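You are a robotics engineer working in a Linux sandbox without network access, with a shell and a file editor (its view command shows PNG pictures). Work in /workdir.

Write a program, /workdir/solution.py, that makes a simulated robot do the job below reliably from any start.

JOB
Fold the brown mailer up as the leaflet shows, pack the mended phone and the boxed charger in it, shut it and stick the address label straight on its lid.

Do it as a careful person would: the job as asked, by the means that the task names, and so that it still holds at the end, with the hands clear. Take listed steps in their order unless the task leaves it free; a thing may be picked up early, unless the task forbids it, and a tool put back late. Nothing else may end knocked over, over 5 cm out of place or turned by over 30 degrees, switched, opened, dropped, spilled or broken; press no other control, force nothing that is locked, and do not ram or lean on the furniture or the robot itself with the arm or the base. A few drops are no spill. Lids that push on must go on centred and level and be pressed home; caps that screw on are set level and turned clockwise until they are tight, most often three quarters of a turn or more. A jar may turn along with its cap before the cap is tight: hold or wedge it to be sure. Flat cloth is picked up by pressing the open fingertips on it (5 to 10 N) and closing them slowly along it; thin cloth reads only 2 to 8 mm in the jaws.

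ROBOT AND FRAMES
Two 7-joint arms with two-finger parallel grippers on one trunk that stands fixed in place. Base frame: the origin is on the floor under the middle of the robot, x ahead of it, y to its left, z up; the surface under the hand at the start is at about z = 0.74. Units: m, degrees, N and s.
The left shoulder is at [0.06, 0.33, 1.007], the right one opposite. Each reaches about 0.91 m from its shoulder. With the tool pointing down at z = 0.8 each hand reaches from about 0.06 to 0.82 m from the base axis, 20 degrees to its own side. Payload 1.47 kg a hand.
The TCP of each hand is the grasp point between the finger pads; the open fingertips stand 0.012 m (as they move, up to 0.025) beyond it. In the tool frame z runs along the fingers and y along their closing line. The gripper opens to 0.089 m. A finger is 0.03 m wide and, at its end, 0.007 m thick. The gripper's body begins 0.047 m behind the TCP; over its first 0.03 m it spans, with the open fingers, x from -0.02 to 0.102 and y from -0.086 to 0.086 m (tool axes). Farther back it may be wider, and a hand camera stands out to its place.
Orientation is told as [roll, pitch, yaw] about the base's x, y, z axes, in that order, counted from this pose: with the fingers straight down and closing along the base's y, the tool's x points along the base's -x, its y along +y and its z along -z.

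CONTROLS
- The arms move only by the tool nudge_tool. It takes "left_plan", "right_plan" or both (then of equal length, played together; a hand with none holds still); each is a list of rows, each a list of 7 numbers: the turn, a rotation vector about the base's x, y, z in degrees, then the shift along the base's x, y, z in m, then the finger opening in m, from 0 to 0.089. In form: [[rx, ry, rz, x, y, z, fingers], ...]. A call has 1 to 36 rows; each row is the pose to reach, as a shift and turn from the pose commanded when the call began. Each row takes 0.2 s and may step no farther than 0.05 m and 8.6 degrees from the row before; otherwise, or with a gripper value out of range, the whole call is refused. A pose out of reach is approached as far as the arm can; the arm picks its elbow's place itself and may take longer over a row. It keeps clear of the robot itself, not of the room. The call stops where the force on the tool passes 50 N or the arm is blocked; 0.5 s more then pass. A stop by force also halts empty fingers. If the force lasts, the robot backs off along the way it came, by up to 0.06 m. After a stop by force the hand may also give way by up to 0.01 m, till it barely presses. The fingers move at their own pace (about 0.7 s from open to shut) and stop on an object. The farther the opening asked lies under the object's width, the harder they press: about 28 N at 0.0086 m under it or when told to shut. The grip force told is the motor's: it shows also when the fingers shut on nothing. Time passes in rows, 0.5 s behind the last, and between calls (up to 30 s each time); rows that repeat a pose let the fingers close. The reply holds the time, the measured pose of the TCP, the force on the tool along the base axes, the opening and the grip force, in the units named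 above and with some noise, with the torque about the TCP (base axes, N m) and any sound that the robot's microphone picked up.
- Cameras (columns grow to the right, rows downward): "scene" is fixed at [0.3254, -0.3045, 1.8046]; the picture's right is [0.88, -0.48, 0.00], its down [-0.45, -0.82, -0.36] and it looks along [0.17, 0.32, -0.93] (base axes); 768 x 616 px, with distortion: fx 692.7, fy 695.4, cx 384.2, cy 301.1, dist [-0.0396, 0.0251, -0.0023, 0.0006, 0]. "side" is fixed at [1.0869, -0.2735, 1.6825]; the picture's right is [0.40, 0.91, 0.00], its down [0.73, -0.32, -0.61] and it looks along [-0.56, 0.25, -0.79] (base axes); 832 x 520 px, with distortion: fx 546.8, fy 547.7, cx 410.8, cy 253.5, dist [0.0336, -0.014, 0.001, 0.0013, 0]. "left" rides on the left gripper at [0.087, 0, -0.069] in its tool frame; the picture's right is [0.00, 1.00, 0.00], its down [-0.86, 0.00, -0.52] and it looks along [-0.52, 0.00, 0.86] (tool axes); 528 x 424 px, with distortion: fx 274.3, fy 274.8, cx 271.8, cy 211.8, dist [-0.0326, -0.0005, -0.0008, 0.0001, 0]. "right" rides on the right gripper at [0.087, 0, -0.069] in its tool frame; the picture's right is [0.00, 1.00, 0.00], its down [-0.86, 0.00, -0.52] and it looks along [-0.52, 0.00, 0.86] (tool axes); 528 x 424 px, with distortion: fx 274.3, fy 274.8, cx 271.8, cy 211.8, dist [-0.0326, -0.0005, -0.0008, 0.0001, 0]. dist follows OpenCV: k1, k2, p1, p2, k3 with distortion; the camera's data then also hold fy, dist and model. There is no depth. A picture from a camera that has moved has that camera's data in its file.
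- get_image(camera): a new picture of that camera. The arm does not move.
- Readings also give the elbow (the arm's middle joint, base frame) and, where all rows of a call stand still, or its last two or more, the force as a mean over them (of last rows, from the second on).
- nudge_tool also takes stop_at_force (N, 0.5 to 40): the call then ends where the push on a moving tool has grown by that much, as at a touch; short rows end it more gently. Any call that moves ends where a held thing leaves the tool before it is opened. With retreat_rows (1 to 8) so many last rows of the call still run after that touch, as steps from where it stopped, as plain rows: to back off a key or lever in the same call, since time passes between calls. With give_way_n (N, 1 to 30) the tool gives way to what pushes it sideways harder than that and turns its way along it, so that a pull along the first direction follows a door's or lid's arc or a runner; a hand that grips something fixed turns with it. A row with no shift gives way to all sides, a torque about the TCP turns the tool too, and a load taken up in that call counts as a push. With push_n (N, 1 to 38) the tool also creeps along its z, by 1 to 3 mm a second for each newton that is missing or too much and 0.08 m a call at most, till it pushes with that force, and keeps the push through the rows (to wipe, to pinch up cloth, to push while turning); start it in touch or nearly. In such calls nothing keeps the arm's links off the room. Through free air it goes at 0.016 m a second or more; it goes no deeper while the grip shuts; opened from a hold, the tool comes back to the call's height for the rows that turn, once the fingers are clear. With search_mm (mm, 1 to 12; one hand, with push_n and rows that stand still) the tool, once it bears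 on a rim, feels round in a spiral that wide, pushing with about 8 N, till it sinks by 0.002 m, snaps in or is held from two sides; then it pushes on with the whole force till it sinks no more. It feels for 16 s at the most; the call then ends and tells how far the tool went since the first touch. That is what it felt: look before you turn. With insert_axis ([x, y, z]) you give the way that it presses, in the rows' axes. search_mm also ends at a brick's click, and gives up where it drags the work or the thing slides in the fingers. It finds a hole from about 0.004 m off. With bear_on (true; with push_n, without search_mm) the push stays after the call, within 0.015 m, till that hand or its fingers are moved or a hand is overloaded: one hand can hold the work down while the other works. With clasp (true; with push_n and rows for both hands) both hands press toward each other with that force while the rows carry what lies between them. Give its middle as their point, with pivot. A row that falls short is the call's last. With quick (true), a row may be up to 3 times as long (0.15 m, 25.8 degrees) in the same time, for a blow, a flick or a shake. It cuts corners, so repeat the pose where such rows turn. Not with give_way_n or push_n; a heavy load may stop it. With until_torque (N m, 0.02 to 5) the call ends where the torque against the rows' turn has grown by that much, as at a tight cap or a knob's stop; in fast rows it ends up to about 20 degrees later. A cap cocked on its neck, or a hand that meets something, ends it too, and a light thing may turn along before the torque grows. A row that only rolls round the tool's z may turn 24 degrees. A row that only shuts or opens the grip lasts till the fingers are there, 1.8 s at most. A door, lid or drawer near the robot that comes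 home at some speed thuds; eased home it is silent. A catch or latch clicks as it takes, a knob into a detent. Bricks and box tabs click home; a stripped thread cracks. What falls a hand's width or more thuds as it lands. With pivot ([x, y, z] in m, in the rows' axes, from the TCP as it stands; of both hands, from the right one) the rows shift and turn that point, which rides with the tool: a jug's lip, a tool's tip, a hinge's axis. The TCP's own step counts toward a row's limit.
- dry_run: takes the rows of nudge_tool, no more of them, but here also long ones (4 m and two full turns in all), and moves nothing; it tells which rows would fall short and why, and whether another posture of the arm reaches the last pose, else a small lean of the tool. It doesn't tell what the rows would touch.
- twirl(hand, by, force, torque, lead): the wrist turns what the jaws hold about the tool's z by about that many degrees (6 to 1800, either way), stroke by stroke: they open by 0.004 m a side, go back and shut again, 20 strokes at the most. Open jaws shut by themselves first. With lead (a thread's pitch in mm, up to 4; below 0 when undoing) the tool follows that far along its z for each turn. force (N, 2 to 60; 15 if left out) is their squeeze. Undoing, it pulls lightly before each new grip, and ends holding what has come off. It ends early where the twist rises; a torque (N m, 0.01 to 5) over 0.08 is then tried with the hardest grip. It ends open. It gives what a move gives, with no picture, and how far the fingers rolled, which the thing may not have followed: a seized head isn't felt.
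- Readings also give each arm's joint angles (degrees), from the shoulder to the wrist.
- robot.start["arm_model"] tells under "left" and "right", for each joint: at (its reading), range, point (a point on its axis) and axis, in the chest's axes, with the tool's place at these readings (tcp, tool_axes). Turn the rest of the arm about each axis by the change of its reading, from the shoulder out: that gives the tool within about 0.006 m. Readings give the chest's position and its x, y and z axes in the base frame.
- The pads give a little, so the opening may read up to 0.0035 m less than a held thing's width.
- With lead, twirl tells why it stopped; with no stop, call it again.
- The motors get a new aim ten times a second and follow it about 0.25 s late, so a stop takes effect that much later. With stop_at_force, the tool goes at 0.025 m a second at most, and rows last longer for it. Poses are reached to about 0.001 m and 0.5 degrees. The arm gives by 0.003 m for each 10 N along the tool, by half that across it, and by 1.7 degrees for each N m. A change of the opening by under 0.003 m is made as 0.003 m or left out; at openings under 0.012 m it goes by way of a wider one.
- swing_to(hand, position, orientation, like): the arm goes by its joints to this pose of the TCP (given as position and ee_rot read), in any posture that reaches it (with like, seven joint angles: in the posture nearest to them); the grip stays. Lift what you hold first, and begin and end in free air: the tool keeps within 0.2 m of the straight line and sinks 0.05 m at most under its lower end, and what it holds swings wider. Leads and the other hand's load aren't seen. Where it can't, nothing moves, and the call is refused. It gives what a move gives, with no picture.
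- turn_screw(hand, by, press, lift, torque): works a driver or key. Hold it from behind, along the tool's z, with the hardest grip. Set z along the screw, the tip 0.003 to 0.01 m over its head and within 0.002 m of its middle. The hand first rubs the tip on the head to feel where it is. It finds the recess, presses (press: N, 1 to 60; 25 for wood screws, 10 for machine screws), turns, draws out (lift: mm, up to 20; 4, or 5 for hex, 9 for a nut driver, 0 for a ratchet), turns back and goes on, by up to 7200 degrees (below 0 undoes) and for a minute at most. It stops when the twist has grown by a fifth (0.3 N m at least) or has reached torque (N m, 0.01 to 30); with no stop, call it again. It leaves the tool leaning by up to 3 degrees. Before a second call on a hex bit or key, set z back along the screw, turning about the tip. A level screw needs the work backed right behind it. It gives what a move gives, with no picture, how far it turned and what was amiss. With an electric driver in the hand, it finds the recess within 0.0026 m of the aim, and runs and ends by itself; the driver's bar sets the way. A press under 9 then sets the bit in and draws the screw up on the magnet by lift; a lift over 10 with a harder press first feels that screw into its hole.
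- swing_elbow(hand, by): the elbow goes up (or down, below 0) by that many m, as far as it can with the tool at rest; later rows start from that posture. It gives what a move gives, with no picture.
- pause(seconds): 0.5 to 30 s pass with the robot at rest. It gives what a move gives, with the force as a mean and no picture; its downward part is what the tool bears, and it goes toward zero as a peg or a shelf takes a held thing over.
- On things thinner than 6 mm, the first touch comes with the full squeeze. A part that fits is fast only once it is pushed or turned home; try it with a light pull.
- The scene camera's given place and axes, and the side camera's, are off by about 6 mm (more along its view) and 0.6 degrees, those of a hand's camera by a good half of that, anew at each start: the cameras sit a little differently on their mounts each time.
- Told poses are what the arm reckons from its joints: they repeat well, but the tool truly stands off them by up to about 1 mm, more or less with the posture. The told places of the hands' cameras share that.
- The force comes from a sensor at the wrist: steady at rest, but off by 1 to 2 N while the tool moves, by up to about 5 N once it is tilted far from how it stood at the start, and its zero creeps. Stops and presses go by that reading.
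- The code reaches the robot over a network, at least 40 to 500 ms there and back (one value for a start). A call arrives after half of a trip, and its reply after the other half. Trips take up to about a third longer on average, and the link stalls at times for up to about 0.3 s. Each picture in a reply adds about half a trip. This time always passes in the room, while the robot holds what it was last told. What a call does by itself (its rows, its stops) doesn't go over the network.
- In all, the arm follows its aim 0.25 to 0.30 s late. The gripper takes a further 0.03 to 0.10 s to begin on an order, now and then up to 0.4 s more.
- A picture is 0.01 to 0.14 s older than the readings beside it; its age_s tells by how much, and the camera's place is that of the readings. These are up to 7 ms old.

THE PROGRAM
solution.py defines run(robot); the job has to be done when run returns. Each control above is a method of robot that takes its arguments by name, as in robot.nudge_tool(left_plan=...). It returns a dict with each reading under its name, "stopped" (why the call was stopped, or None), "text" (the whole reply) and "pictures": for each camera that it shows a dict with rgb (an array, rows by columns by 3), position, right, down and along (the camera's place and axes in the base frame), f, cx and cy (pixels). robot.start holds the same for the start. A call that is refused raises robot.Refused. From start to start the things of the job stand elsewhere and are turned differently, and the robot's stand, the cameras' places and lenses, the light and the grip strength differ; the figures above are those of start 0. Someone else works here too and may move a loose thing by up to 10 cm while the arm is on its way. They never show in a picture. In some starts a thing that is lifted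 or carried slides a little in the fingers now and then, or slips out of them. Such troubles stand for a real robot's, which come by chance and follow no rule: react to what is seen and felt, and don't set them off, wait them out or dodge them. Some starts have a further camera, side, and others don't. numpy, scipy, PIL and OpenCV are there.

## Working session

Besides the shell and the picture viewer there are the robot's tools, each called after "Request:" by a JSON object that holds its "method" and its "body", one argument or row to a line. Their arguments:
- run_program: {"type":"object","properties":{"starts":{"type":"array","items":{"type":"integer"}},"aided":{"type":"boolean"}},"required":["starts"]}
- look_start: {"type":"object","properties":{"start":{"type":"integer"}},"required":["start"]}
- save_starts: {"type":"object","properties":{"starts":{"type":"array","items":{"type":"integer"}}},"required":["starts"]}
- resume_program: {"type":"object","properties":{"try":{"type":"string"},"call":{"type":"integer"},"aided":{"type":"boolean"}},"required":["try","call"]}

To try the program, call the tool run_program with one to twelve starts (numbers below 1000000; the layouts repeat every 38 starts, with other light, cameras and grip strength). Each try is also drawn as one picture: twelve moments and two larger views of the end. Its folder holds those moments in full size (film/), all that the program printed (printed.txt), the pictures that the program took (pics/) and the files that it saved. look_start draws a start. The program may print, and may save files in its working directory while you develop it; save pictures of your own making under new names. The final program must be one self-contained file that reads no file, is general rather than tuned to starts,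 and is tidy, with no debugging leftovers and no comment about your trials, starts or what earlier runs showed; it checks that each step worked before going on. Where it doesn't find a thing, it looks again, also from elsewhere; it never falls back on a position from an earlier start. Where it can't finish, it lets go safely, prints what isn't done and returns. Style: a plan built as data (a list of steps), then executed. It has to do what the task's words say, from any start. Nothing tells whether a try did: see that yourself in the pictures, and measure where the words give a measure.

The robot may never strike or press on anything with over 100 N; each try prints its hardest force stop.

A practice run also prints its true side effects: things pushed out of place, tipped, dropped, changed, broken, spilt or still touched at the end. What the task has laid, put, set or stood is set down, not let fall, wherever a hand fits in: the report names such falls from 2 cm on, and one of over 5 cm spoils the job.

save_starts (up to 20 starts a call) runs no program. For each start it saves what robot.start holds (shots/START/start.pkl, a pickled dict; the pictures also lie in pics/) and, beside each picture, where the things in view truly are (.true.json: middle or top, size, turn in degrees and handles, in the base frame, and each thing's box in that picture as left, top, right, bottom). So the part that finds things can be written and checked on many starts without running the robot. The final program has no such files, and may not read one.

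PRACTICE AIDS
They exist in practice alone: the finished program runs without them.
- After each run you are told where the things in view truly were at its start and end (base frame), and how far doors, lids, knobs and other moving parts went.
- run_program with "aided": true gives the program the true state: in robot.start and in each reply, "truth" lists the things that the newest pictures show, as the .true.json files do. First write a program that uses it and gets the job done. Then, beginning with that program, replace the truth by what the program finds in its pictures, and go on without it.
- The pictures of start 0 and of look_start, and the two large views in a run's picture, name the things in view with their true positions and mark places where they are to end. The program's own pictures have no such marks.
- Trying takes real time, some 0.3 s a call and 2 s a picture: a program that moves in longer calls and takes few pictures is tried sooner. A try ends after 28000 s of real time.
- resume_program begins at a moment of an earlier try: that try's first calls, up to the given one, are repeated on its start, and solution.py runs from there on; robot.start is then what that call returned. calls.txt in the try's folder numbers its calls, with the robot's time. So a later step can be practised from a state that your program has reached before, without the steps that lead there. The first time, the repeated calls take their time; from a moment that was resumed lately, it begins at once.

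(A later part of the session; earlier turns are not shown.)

```bash
cd /workdir; cat dev/s3.py; cat dev/x069.py; cat dev/am.py | head -50; cat dev/lay.py; cat dev/lib.py
```

```text
def gripped(q,g):
    q=q.copy(); q[:3]+=attitude(q)[:,2]*(tip_reach(g)-tip_reach(q[6])); q[6]=g; return q
def front(a,h,v=45):
    P=lambda z,g:a.F.pose(h,(-52,v,z),270,grip=g)
    a.move({h:[a.F.pose(h,(-56,130,130),270,grip=30),P(100,30),P(38,30)]},hold=1)
    a.move({h:[P(38,0)]},hold=3); a.move({h:[P(32,0)]},step=3,hold=1); a.rep('front')
def unfront(a,h):
    F=a.F; a.move({h:[a.shifted(h,(0,0,5))]}); a.move({h:[a.shifted(h,grip=24)]},hold=2)
    a.move({h:[a.shifted(h,(0,0,60)),F.pose(h,(-50,150,150),270,grip=24)]})
def carry(a,h,goal):
    F=a.F; q=turned(a.q[h],F.o,Z,goal.yaw-F.yaw); q[:2]+=(goal.o-F.o)[:2]
    a.move({h:[up(a.q[h],4),up(q,4)]},step=12,hold=1); a.move({h:[q]},hold=1); a.F=goal
def wing(a,h,lid=55):
    F=a.F
    def P(w,d=36,back=9,n=2):
        u=lid-d*sind(w)+n*cosd(w)+6.5*(w<90); v=82+d*cosd(w)+n*sind(w); g=max(lid+back-u,0)
        return F.pose(h,(u,v,124),270,(0,52),g,off=(-15,-g/2,0))
    a.move({h:[F.pose(h,(20,175,175),270,(0,52),0),F.pose(h,(lid+20,170,150),270,(0,52),0),F.pose(h,(lid+20,118,124),270,(0,52),0,off=(-15,0,0))]},hold=1); a.rep('behind')
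    a.move({h:[P(w) for w in (0,20,40,60,80,100,120)]},step=10,hold=1); a.rep('120'); state(a,'120',frame=False)
    a.move({h:[P(135,34,6),P(150,33,4),F.pose(h,(lid-1.5,52,124),270,(0,52),0,off=(-15,0,0))]},step=8,hold=4); a.rep('flat'); state(a,'flat',frame=False)
    a.move({h:[P(150,33,5),P(130,34,9),P(105,40,9),P(80,45,9),F.pose(h,(25,150,160),270,(0,52),50)]},step=14,hold=1); state(a,'wing',('side','scene'))
def tuck(a,h,lid=57):
    F=a.F
    def P(t,k,g=0):
        c=np.array([53.2-100*sind(t),62.5+100*cosd(t)]); d=t+k; p=c+18*np.array([-sind(d),cosd(d)])
        return F.pose(h,(p[0],45,p[1]),270,(-d,0),g)
    a.move({h:[F.pose(h,(20,170,250),270,(0,20),40),up(P(-2,0,40),60),P(-2,0,40)]},hold=1)
    a.move({h:[P(-2,0,0)]},hold=4); a.rep('pinch'); state(a,'pinch',frame=False)
    a.move({h:[P(-2-t*48,t*50) for t in np.linspace(0,1,6)[1:]]},step=12,hold=1); a.rep('half'); state(a,'half',frame=False)
    a.move({h:[P(-50-t*45,50+t*62) for t in np.linspace(0,1,6)[1:]]},step=12,hold=1); a.rep('back'); state(a,'back',('side','scene'),frame=False)
    a.move({h:[P(-95+t*45,112-t*52) for t in np.linspace(0,1,5)[1:]]},step=15)
    a.move({h:[P(-50,60,30)]},hold=2); a.move({h:[a.shifted(h,(-10,0,60))]},hold=1); state(a,'tuck',('side','scene'))
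def pack(a,name,across,width,tip,low):
    h=-1; F=a.F; state(a,'',('scene','side'),frame=False); t=a.T[name]; c=1000*np.array(t['centre'])
    yaw=(t['yaw']+across-90-70)%180+70; end=90 if yaw<180 else 270
    G=lambda z,g:np.array([c[0],c[1],TABLE+z,yaw,0,0,g],float)
    a.move({h:[at_z(a.q[h],max(150,a.q[h][2]-TABLE)),G(150,width+22),G(40,width+22)]},hold=1); a.joints()
    a.move({h:[G(tip,width+22)]},step=15,hold=1); f0=a.force(h)
    a.move({h:[gripped(G(tip,width),width-12)]},hold=3); a.rep('grip')
    def B(u,v,z,g=width-12):
        return gripped(np.array([*F.p((u,v,z)),end+F.yaw,0,0,width]),g)
    a.move({h:[gripped(G(60,width),width-12),B(-20,-200,120),B(-10,0,120),B(0,0,70)]},carry=True,hold=2); a.rep('over'); print('weight',a.force(h)-f0); a.joints()
    a.move({h:[B(0,0,low+12)]},step=15,carry=True,hold=1)
    a.move({h:[B(0,0,low-4)]},step=4,carry=True,stop_at_force=3); a.rep('down'); state(a,'down',frame=False)
    a.move({h:[a.shifted(h,(0,0,1))]}); a.move({h:[gripped(a.q[h],width+6)]},hold=2); a.rep('open')
    a.move({h:[a.shifted(h,(0,0,20)),B(-5,0,120,width+6),B(-20,-200,150,width+6)]},step=25); state(a,'packed',('side','scene'))
    print(a.T.get(name))
def touching(F,h,point,normal,yaw,lean,grip=0):
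    """pose whose fingertips just touch, at point, a face with this outward normal (all in the mailer's left-hand axes)"""
    q=F.pose(h,point,yaw,lean,grip); n=F.R@[normal[0],h*normal[1],normal[2]]
    c=np.array([[x,y*(grip/2+6.5),0] for x in(-15,15) for y in(-1,1)])@attitude(q).T; d=c@n
    w=np.exp((d.min()-d)/2); q[:3]-=w@c/w.sum(); return q
def lid_at(t,r,n=0): return np.array([52-r*sind(t)+n*cosd(t),62.5+r*cosd(t)+n*sind(t)])
def fork(F,t,k,lean=0,g=None,r=37):
    d=t+k; n=np.array([cosd(d),sind(d)]); e=np.array([cosd(lean),-sind(lean)]); m=np.array([cosd(t),sind(t)])
    I=lid_at(t,100)+r*np.array([-sind(d),cosd(d)])+n*(1.5+max(0,6.5*e@n,12.5*e@n-9*sind(d+lean)))
    if g is None: g=(lid_at(t,0,1.5)-I)@m/(e@m)
    c=I+e*g/2; return F.pose(-1,(c[0],-25,c[1]),270,(lean,np.interp(t,(-40,-3),(25,0))),g)
def shut(a):
    F=a.F; K=lambda *p,**k:fork(F,*p,**k)
    def st(tag): a.rep(tag); state(a,tag,frame=False)
    q=K(-49,56,0,44); b=q.copy(); b[:3]+=F.R[:,0]*15
    S=lambda u,v,z:F.pose(1,(u,v,z),180,(0,50),0,off=(-15,0,0))
    a.move({-1:[F.pose(-1,(110,190,200),270,(0,25),44),F.pose(-1,(175,150,170),270,(0,25),44),b,q],1:[F.pose(1,(0,200,170),200,(0,20)),S(70,170,100)]})
    a.move({-1:[K(t,k,0,44) for t,k in((-40,57),(-30,61),(-15,70),(-5,82),(-2,100),(0,118))]},step=14,hold=1)
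    a.move({-1:[K(10,118,0,44)]}); a.move({1:[S(66,110,40),S(64,40,28),S(54,40,28)]},hold=1)
    a.move({-1:[K(12,118,0,41),K(15,120),K(22,120),K(30,120)]},step=10,hold=1)
    a.move({-1:[K(40,120,-2),K(46,120,-7),K(52,119,-11)]},step=8,hold=1); st('52')
    def L(I,t,r=56):
        J=lid_at(t,r,1.5); d=J-I; c=(J+I)/2
        return F.pose(-1,(c[0],-25,c[1]),270,(-np.degrees(np.arctan2(d[1],d[0])),0),np.hypot(*d))
    a.move({-1:[K(57,118,-15),L((-40,74),66),L((-43,70),75)]},step=5,turn=4,hold=1); st('75'); a.joints()
    a.move({-1:[L((-54,69),82),L((-68,66),88,60)]},step=5,turn=4,hold=1); st('88')
    a.move({-1:[a.shifted(-1,(0,0,-12))]},step=3,hold=1); st('98')
    a.move({-1:[a.shifted(-1,(0,0,14))]},step=3,hold=1); st('90')
    a.move({-1:[a.shifted(-1,(0,0,25)),F.pose(-1,(0,170,170),270,(0,0),70)],1:[S(66,40,28),S(70,170,100)]},step=15,hold=5); state(a,'shut',('side','scene'))
def label(a,L):
    F=a.F
    def st(tag,cams=('side',)):
        a.rep(tag); state(a,'',cams,frame=False); t=a.T.get('address label'); print('    ',t and {k:v for k,v in t.items() if k not in('name','box')},a.T.get('brown mailer lid',{}).get('now'))
    P=lambda G,u,z,g,v=20:G.pose(1,(u,v,z),270,(-50,0),g,off=(0,-g/2,0))
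    a.move({1:[a.shifted(1,(-20,0,50),0)]}); a.swing(1,P(L,-60,120,0)); a.joints()
    a.move({1:[P(L,-50,62,30),P(L,-14,62,30)]},step=15,hold=1); st('under')
    a.move({1:[P(L,-14,72,24),P(L,-14,80,14)]},step=4,hold=1); st('raised')
    a.move({1:[P(L,-14,80,0)]},hold=4); st('pinched')
    a.move({1:[P(L,-22,92,0),P(L,-45,125,0)]},step=5,hold=1); st('off')
    a.swing(1,P(F,-10,130,0)); a.joints(); st('over')
    a.move({-1:[F.pose(-1,(40,150,130),180,(0,45))]}); st('seen',('right','side'))
    a.move({1:[P(F,-4,92,0)]},step=10,hold=1); st('near',('right',))
    a.move({1:[P(F,-4,86,0),P(F,-8,78,0),P(F,-11.5,69,0)]},step=3,hold=1); st('laid',('right','side'))
    R=lambda u,v,z:F.pose(-1,(u,v,z),180,(0,45),0,off=(0,-6.5,0))
    a.move({-1:[R(15,25,85),R(15,25,68)]},hold=1); a.move({-1:[R(15,25,54)]},step=3,hold=1); st('pressed',('right','side'))
    a.move({1:[P(F,-11.5,69,20)]},hold=2); st('open',('right',))
    a.move({1:[P(F,-30,70,20),P(F,-70,100,20)]},step=4,hold=1); st('out',('right','side'))
    a.move({-1:[R(15,25,90),R(30,140,130)]},step=15,hold=1); st('free',('right','side'))
def gripped(q,g):
    q=q.copy(); q[:3]+=attitude(q)[:,2]*(tip_reach(g)-tip_reach(q[6])); q[6]=g; return q
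def run(robot):
    a=resume(robot,180,180); F=a.F; h=1; U=6
    a.q[1][6]=a.opening(1); a.q[-1][6]=0
    def st(tag):
        a.rep(tag); gf=a.now['left_finger_force']; state(a,'',('side',),frame=False); print('    gf',gf,{k:round(v,1) for k,v in a.A.items() if k in('lt','li','lo','lw','lid','F')},a.T['brown mailer'].get('tilt'))
    def R(P,O):
        P,O=np.array(P,float),np.array(O,float); d=P-O
        return F.pose(h,(U,*(P+O)/2),180,(0,np.degrees(np.arctan2(d[1],-d[0]))),np.hypot(*d))
    top=lambda f,r=30:(93.3-r*sind(f),62.5+r*cosd(f))
    Wl=lambda l,s,g:F.pose(h,(U,93.3+s*sind(l)+1.5*cosd(l),1.5+s*cosd(l)-1.5*sind(l)),180,(0,l),g,off=(0,-g/2,0))
    l=20
    a.move({h:[Wl(2,42,45),Wl(8,50,80),Wl(l,55,80)]},step=10,hold=0)
    a.move({h:[Wl(l,55,68),gripped(Wl(l,55,63),52)]},step=3,hold=3); st('squeeze')
    a.move({h:[gripped(Wl(l,48,63),57),gripped(Wl(l,30,62),56),gripped(Wl(l,16,58),52)]},step=6,hold=1); st('drag')
    a.move({h:[Wl(l,24,60),Wl(l,26,80)]},step=5,hold=1); st('open')
    a.move({h:[Wl(20,52,82),R(top(68,75),(95,50)),R(top(45,66),(95,48)),R(top(45,45),(95,46))]},step=12,hold=1); st('over')
    a.move({h:[R(top(75,44),(95,45)),R(top(100,41),(95,43))]},step=8,hold=1); st('push')
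    a.move({h:[R(top(120,37),(95,40)),R(top(135,33),(95,38)),R(top(146,30),(95,38))]},step=6,turn=6,hold=1); st('push')
    if a.A.get('lt',0)>80: return
    lock(a,1); st('L locked')
    lock(a,-1); st('R locked')
    for h in HAND: a.sync(h)
    C=lambda h,z,v,l=0,g=89,yaw=200,u=12:F.pose(h,(u,v,z),yaw,(0,l),g,off=(15,g/2,0))
    a.move({h:[C(h,20,78),C(h,40,76),C(h,90,76),C(h,160,120)] for h in HAND},step=15); state(a,'free',('side','scene'))
AM={'left': {'at': [40.02, -13.32, -13.68, 117.51, -3.23, 75.45, -152.52], 'point': [[0.06, 0.33, 0.0], [0.06, 0.33, 0.0], [0.0083, 0.3734, 0.2851], [0.0543, 0.351, 0.2969], [0.3676, 0.1928, 0.2858], [0.3676, 0.1928, 0.2858], [0.435, 0.1577, 0.1888]], 'axis': [[0.0, 0.0, -1.0], [0.6431, 0.7658, 0.0], [0.1764, -0.1481, -0.9731], [0.4486, 0.8921, -0.0545], [-0.8586, 0.447, 0.251], [0.4618, 0.887, 0.0], [-0.0001, 0.0001, 1.0]], 'tcp': [0.4351, 0.1577, 0.039], 'tool_axes': [[-1.0, 0.0004, -0.0001], [0.0004, 1.0, -0.0001], [0.0001, -0.0001, -1.0]]}, 'right': {'at': [-13.29, 8.3, -30.28, 95.51, 4.27, 77.35, 135.74], 'point': [[0.06, -0.33, 0.0], [0.06, -0.33, 0.0], [0.1012, -0.3397, 0.2899], [0.1387, -0.3758, 0.2834], [0.3943, -0.6166, 0.2838], [0.3943, -0.6166, 0.2838], [0.4487, -0.6697, 0.1868]], 'axis': [[0.0, 0.0, 1.0], [0.2299, 0.9732, 0.0], [0.1405, -0.0332, 0.9895], [0.6841, 0.7258, -0.0728], [0.699, -0.6808, -0.2191], [0.6977, 0.7164, -0.0001], [-0.0001, -0.0001, -1.0]], 'tcp': [0.4487, -0.6697, 0.037], 'tool_axes': [[-1.0, -0.0002, 0.0001], [-0.0002, 1.0, -0.0001], [-0.0001, -0.0001, -1.0]]}}
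def resume(robot,l,r):
    if "arm_model" not in robot.start: print("no model"); robot.start["arm_model"]=AM
    robot.start.setdefault("chest position",[0,0,1.007])
    a=Arms(robot); a.adopt(1,l); a.adopt(-1,r); state(a,"resumed"); return a
import sys; sys.path.insert(0,'dev')
from lib import *
E=json.load(open('dev/edges.json')); E={int(k):0.28+0.05*round((v-0.28)/0.05) for k,v in E.items()}
for s in (9,18,20,28,30): E[s]=0.28
def rect(c,size,yaw):
    a=np.radians(yaw); R=np.array([[np.cos(a),-np.sin(a)],[np.sin(a),np.cos(a)]])
    return np.array(c[:2])+np.array([[1,1],[1,-1],[-1,-1],[-1,1]])*np.array(size[:2])/2@R.T
half=np.array([[-112.5,0],[-112.5,113],[-100,135],[-54,135],[-54,93],[-51.5,93],[-51.5,161],[-46,161],[-46,221],[46,221],[46,161],[51.5,161],[51.5,93],[54,93],[54,135],[100,135],[112,113],[112,84],[150,125],[180,136],[212,136],[212,77],[267,77],[267,0]])/1000
OUT=np.vstack([half,half[::-1]*[1,-1]])
def blank(x,y,yaw):
    a=np.radians(yaw); R=np.array([[np.cos(a),-np.sin(a)],[np.sin(a),np.cos(a)]]); return OUT@R.T+[x,y]
if __name__=='__main__':
  ims=[]
  for s in range(38):
    T=truth(s); m=T['brown mailer']; im=np.full((260,400,3),255,np.uint8)
    px=lambda P:np.stack([200-P[:,1]/0.003,260-(P[:,0]-0.15)/0.003],1).astype(np.int32)
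    cv2.polylines(im,[px(blank(*m['centre'][:2],m['yaw']+90))],True,(0,80,160),1)
    ys=[]
    for n,col in(('label feeder',(0,0,0)),('yellow job board',(0,180,200)),('address label',(0,0,255)),('mended phone',(160,160,0)),('boxed charger',(0,120,255))):
        if n in T:
            P=rect(T[n]['centre'],T[n]['size'],T[n]['yaw']); cv2.polylines(im,[px(P)],True,col,1)
            if n in('label feeder','yellow job board','address label'): ys.append((n[:6],np.round([P[:,0].min()-E[s],P[:,0].max()-E[s],P[:,1].min(),P[:,1].max()],2).tolist()))
    cv2.polylines(im,[px(np.array([[E[s],-1],[E[s],1]]))],False,(100,100,100),1)
    cv2.putText(im,str(s),(4,20),0,0.6,(255,0,0),2); cv2.rectangle(im,(0,0),(399,259),(200,200,200))
    print(s,round(E[s],2),m['centre'][1],ys)
    ims.append(im)
  ims+=[ims[0]*0]*2
  cv2.imwrite('dev/m.png',np.vstack([np.hstack(ims[i*5:i*5+5]) for i in range(8)]))
import json,glob,pickle,numpy as np,cv2
def truth(s):
    T={}
    for f in glob.glob(f'/workdir/shots/{s}/pics/*.true.json'):
        for t in json.load(open(f))['things']: T[t['name']]=t
    return T
def start(s): return pickle.load(open(f'/workdir/shots/{s}/start.pkl','rb'))
def loadpic(p):
    d=json.load(open(p.replace('.png','.json')))
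    d={k:(np.array(v) if isinstance(v,list) else v) for k,v in d.items()}
    d['rgb']=cv2.imread(p)[:,:,::-1].copy(); return d
def project(pic,P):
    P=np.asarray(P,float); d=P-np.asarray(pic['position'])
    z=d@np.asarray(pic['along']); x=d@np.asarray(pic['right'])/z; y=d@np.asarray(pic['down'])/z
    k1,k2,p1,p2,k3=pic.get('dist',[0]*5); r2=x*x+y*y; g=1+k1*r2+k2*r2*r2+k3*r2**3
    xd=x*g+2*p1*x*y+p2*(r2+2*x*x); yd=y*g+p1*(r2+2*y*y)+2*p2*x*y
    return np.stack([pic['f']*xd+pic['cx'],pic.get('fy',pic['f'])*yd+pic['cy']],-1)
def ortho(pic,c,yaw,z,ur,vr,res):
    # image: up = +u (mailer x), left = +v
    u=np.arange(ur[1],ur[0],-res); v=np.arange(vr[1],vr[0],-res)
    U,V=np.meshgrid(u,v,indexing='ij'); cs,sn=np.cos(yaw),np.sin(yaw)
    P=np.stack([c[0]+U*cs-V*sn,c[1]+U*sn+V*cs,np.full_like(U,z)],-1)
    px=project(pic,P).astype(np.float32)
    return cv2.remap(pic['rgb'],px[...,0],px[...,1],cv2.INTER_CUBIC)
```

```bash
cd /workdir; cat dev/x.py; cat dev/fake.py; cat dev/kin.py; cat dev/labik.py; nproc; free -g; python3 -c "import numpy,scipy,cv2;print(numpy.__version__,scipy.__version__,cv2.__version__)"
```

```text
import pickle
def run(robot):
    a=Arms(robot); D=[]
    def grab(cams):
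        T={}; P={}
        for c in cams:
            try: P[c]=a.look(c); T.update(things(a.img))
            except robot.Refused: pass
        D.append(dict(pics=P,truth=T,now={k:v for k,v in a.now.items() if k not in('pictures','truth')}))
    t0=time.time(); park(a); grab(('scene','side','left','right')); F=true_frame(D[0]['truth']); c=F.p((50,0,0))
    a.move({h:[W.pose(h,(min(c[0],600),h*c[1]+170,220),270)] for h in HAND},hold=1); grab(('left','right'))
    a.move({h:[W.pose(h,(min(c[0]+70,640),h*c[1]+130,190),180)] for h in HAND},hold=1); grab(('left','right'))
    a.move({h:[W.pose(h,(min(c[0]-60,600),h*c[1]+150,190),75)] for h in HAND},hold=1); grab(('left','right'))
    pickle.dump(D,open('data.pkl','wb')); print(time.time()-t0,a.now['clock'],a.look('left').keys())
"""offline kinematic check of solution.py: usage fake.py [edge y]..."""
import sys,io,contextlib,traceback; sys.path.insert(0,'/workdir/dev')
from kin import *
G={'__name__':'sol'}; exec(open('/workdir/solution.py').read(),G)
DOWN=G['DOWN']
def where():
    st=[f for f in traceback.extract_stack() if f.filename=='<string>' and f.name not in('move','reach','press','lift','swing','run','<module>')]
    return '/'.join('%s:%d'%(f.name,f.lineno) for f in st[-2:])
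class Fake:
    class Refused(Exception): pass
    def __init__(s):
        s.start=start(5); s.j={h:np.array(s.start[h+'_joint angles'],float) for h in('left','right')}; s.g={h:0.0887 for h in s.j}; s.t=0
        s.aim={h:fk(h,s.j[h])[:2] for h in s.j}; s.seen=set(); s.start.update(s.read())
    def warn(s,k,msg):
        w=where()
        if (w,k) not in s.seen: s.seen.add((w,k)); print(w,k,msg,file=sys.stderr)
    def read(s):
        d={'stopped':None,'text':'clock','clock':s.t}
        for h in s.j:
            p,R=s.aim[h]; pt=fk(h,s.j[h])[3]
            d.update({h+'_position':p,h+'_ee_rot':Rot.from_matrix(R@DOWN).as_euler('xyz',degrees=True),h+'_ft_force':[0,0,0],h+'_ft_torque':[0,0,0],h+'_opening':s.g[h],h+'_joint angles':s.j[h],h+'_elbow':pt[3],h+'_finger_force':0})
        return d
    def check(s,h,e):
        j=s.j[h]; el=fk(h,j)[3][3]
        if e>.002: s.warn('reach','%s %.3f %s'%(h,e,j.round()))
        if j[3]>171: s.warn('J4','%s %s'%(h,j.round()))
        if abs(j[6])>168: s.warn('J7','%s %s'%(h,j.round()))
        if h=='left' and el[1]>.42: s.warn('elbow','%s %.2f'%(j.round(),el[1]))
    def nudge_tool(s,left_plan=None,right_plan=None,**kw):
        for h,plan in (('left',left_plan),('right',right_plan)):
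            if not plan: continue
            p0,R0=s.aim[h]; last=(p0,R0)
            for r in plan:
                p=p0+r[3:6]; R=Rot.from_rotvec(np.radians(r[:3])).as_matrix()@R0
                if np.linalg.norm(p-last[0])>.05 or G['angle'](R,last[1])>8.6: s.warn('STEP','')
                s.j[h],e=ik(h,p,R,s.j[h],20); s.check(h,e); last=p,R; s.g[h]=r[6]
            s.aim[h]=last
        s.t+=.2*len(left_plan or right_plan)+.8
        return s.read()
    def swing_to(s,hand,position,orientation,like):
        h=hand; R=Rot.from_euler('xyz',orientation,degrees=True).as_matrix()@DOWN; j0=s.j[h]
        j1,e=ik(h,np.array(position),R,like); other='left' if h=='right' else 'right'
        O=1000*s.aim[other][0]+G['HULL']@s.aim[other][1].T
        for t in np.linspace(0,1,25):
            s.j[h]=j0+(j1-j0)*t; s.check(h,e); p,M=fk(h,s.j[h])[:2]; Wp=1000*p+G['HULL']@M.T; u,v,z=s.a.F.inv(Wp).T
            if ((z<75)&(u>-115)).any(): s.warn('swing low','%s %.0f'%(h,z.min()))
            if ((z<90)&(abs(v)>120)&(u>45)).any(): s.warn('swing obstacle',h)
            if getattr(s.a,'lid_up',0) and ((z<225)&(u>40)&(abs(v)<145)&(u<160)).any(): s.warn('swing lid',h)
            if np.linalg.norm(Wp[:,None]-O,axis=2).min()<50: s.warn('swing other',h)
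        s.aim[h]=np.array(position),R; s.t+=1+np.abs(j1-j0).max()/55
        return s.read()
    def pause(s,seconds): s.t+=seconds; return s.read()
args=[float(x) for x in sys.argv[1:]] or [280,25,280,-25,480,0]
for edge,y in zip(args[::2],args[1::2]):
    print('== edge',edge,y,file=sys.stderr); f=Fake()
    def state(a,*k,**kw):
        f.a=a; a.A={}; return a.F
    def drag(a,goal,*k,_d=G.get('drag0',G['drag'])):
        _d(a,goal,*k) if 0 else None
        a.F=G['Frame'](goal.o[0],y,0); a.move({h:[a.F.pose(h,(20,k[0] if k else 125,z),180) for z in (100,3,25)] for h in (1,-1)})
    def slide(a,h,goal):
        d=goal.o[0]-a.F.o[0]; a.F=G['Frame'](goal.o[0],y,0); a.move({h:[a.shifted(h,(d,0,0))]})
    G['slide']=slide; G['state']=state; G['drag']=drag; G['EDGE']=edge
    A=G.setdefault('Arms0',G['Arms'])
    def Arms(r,A=A):
        f.a=A(r); f.a.F=G['Frame'](edge+150,y,0); return f.a
    G['Arms']=Arms
    with contextlib.redirect_stdout(io.StringIO()): G['run'](f)
    print('time %.0f'%f.t,file=sys.stderr)
import sys; sys.path.insert(0,'/workdir/dev')
from lib import *
from scipy.spatial.transform import Rotation as Rot
AM=start(5)['arm_model']
def fk(h,q):
    m=AM[h]; R=np.eye(3); t=np.zeros(3); ax=[];pt=[]
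    for i in range(7):
        a=np.array(m['axis'][i]); a/=np.linalg.norm(a); p=np.array(m['point'][i])
        ax.append(R@a); pt.append(R@p+t)
        Ri=Rot.from_rotvec(a*np.radians(q[i]-m['at'][i])).as_matrix(); t=R@(p-Ri@p)+t; R=R@Ri
    o=np.array([0,0,1.007])
    return R@np.array(m['tcp'])+t+o,R@np.array(m['tool_axes']).T,np.array(ax),np.array(pt)+o
RANGE=np.array(AM['left']['range'])
def ik(h,p,R,q,it=60):
    q=np.array(q,float)
    for _ in range(it):
        pp,RR,ax,pt=fk(h,q); e=np.r_[p-pp,0.2*Rot.from_matrix(R@RR.T).as_rotvec()]
        if np.abs(e).max()<2e-4: break
        J=np.vstack([np.cross(ax,pp-pt).T,0.2*ax.T])
        w=np.clip((RANGE[:,1]-q)*(q-RANGE[:,0])/1500,0.02,1); Jw=J*w
        d=w*(Jw.T@np.linalg.solve(Jw@Jw.T+1e-4*np.eye(6),e)); d*=min(1,0.3/np.abs(d).max())
        q=np.clip(q+np.degrees(d),RANGE[:,0],RANGE[:,1])
    return q,np.linalg.norm(e)
def best(h,p,R,n=6):
    sg=1 if h=='left' else -1; out=[]
    az=np.degrees(np.arctan2(p[1]-0.33*sg,p[0]-0.06))*(-sg)
    for j7 in(0,-120,120):
        q,e=ik(h,p,R,[az,20,0,70,0,50,j7]); out.append((round(e,3),np.abs(q[[2,4,6]]).max(),q))
    out.sort(key=lambda x:x[:2]); return out[0][2],out[0][0]
import sys; sys.path.insert(0,'/workdir/dev')
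from kin import *
from lay import E
G={}; exec(open('/workdir/solution.py').read(),G)
rot,DOWN,Z,Y=G['rot'],G['DOWN'],G['Z'],G['Y']
class R: start=start(5)
a=G['Arms'](R)
def solve(p,M):
    out=[];free=[0,1,3,4,5,6]
    for j5,j6 in ((0,-50),(90,50),(-90,50),(170,50),(-170,50)):
        j=np.array([20,10,0,130,j5,j6,0.])
        for _ in range(80):
            at,Mm,axes,pts=a.chain(1,j); e=np.r_[p/1000-at,.2*Rot.from_matrix(M@Mm.T).as_rotvec()]
            if np.abs(e).max()<1e-3: break
            J=np.vstack([np.cross(axes,at-pts).T,.2*axes.T])[:,free]
            d=J.T@np.linalg.solve(J@J.T+1e-4*np.eye(6),e); j[free]+=np.degrees(d)*min(1,.4/np.abs(d).max())
            j[[4,6]]=(j[[4,6]]+180)%360-180; j[3]=np.clip(j[3],20,178)
        else: continue
        if not any(np.abs(j-o[0]).max()<5 for o in out): out.append((j,pts))
    return out
def ok(j,pts): return j[3]<168 and abs(j[6])<160 and abs(j[4])<168 and -88<j[5]<120 and pts[3,1]<.42 and pts[5,1]<.42 and pts[5,2]>.83 and abs(j[5])>12
def att(az,pitch,yaw): return rot(Z,az)@rot(Y,-(90-pitch))@rot(Z,yaw)@DOWN
if __name__=='__main__':
  pitch=float(sys.argv[1])
  for s in range(38):
    l=truth(s)['address label']; psi=l['yaw']+90; c=1000*np.array(l['centre']); line='%2d %s %3d '%(s,c[:2].astype(int),psi)
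    for yaw in (90,):
        line+=' |'
        for d in (-20,-10,0,10,20,30,40,50):
            tip=c+rot(Z,psi)@[-14,-25,0]; M=att(psi+d,pitch,yaw); sol=[o for o in solve(tip-24*M[:,2],M) if ok(*o)]
            line+=''.join(sorted('n' if o[0][5]<0 else 'p' for o in sol)).ljust(2,'.')+' '
    print(line)
2
               total        used        free      shared  buff/cache   available
Mem:               3           0           3           0           0           3
Swap:              0           0           0
2.3.5 1.16.1 4.12.0
```

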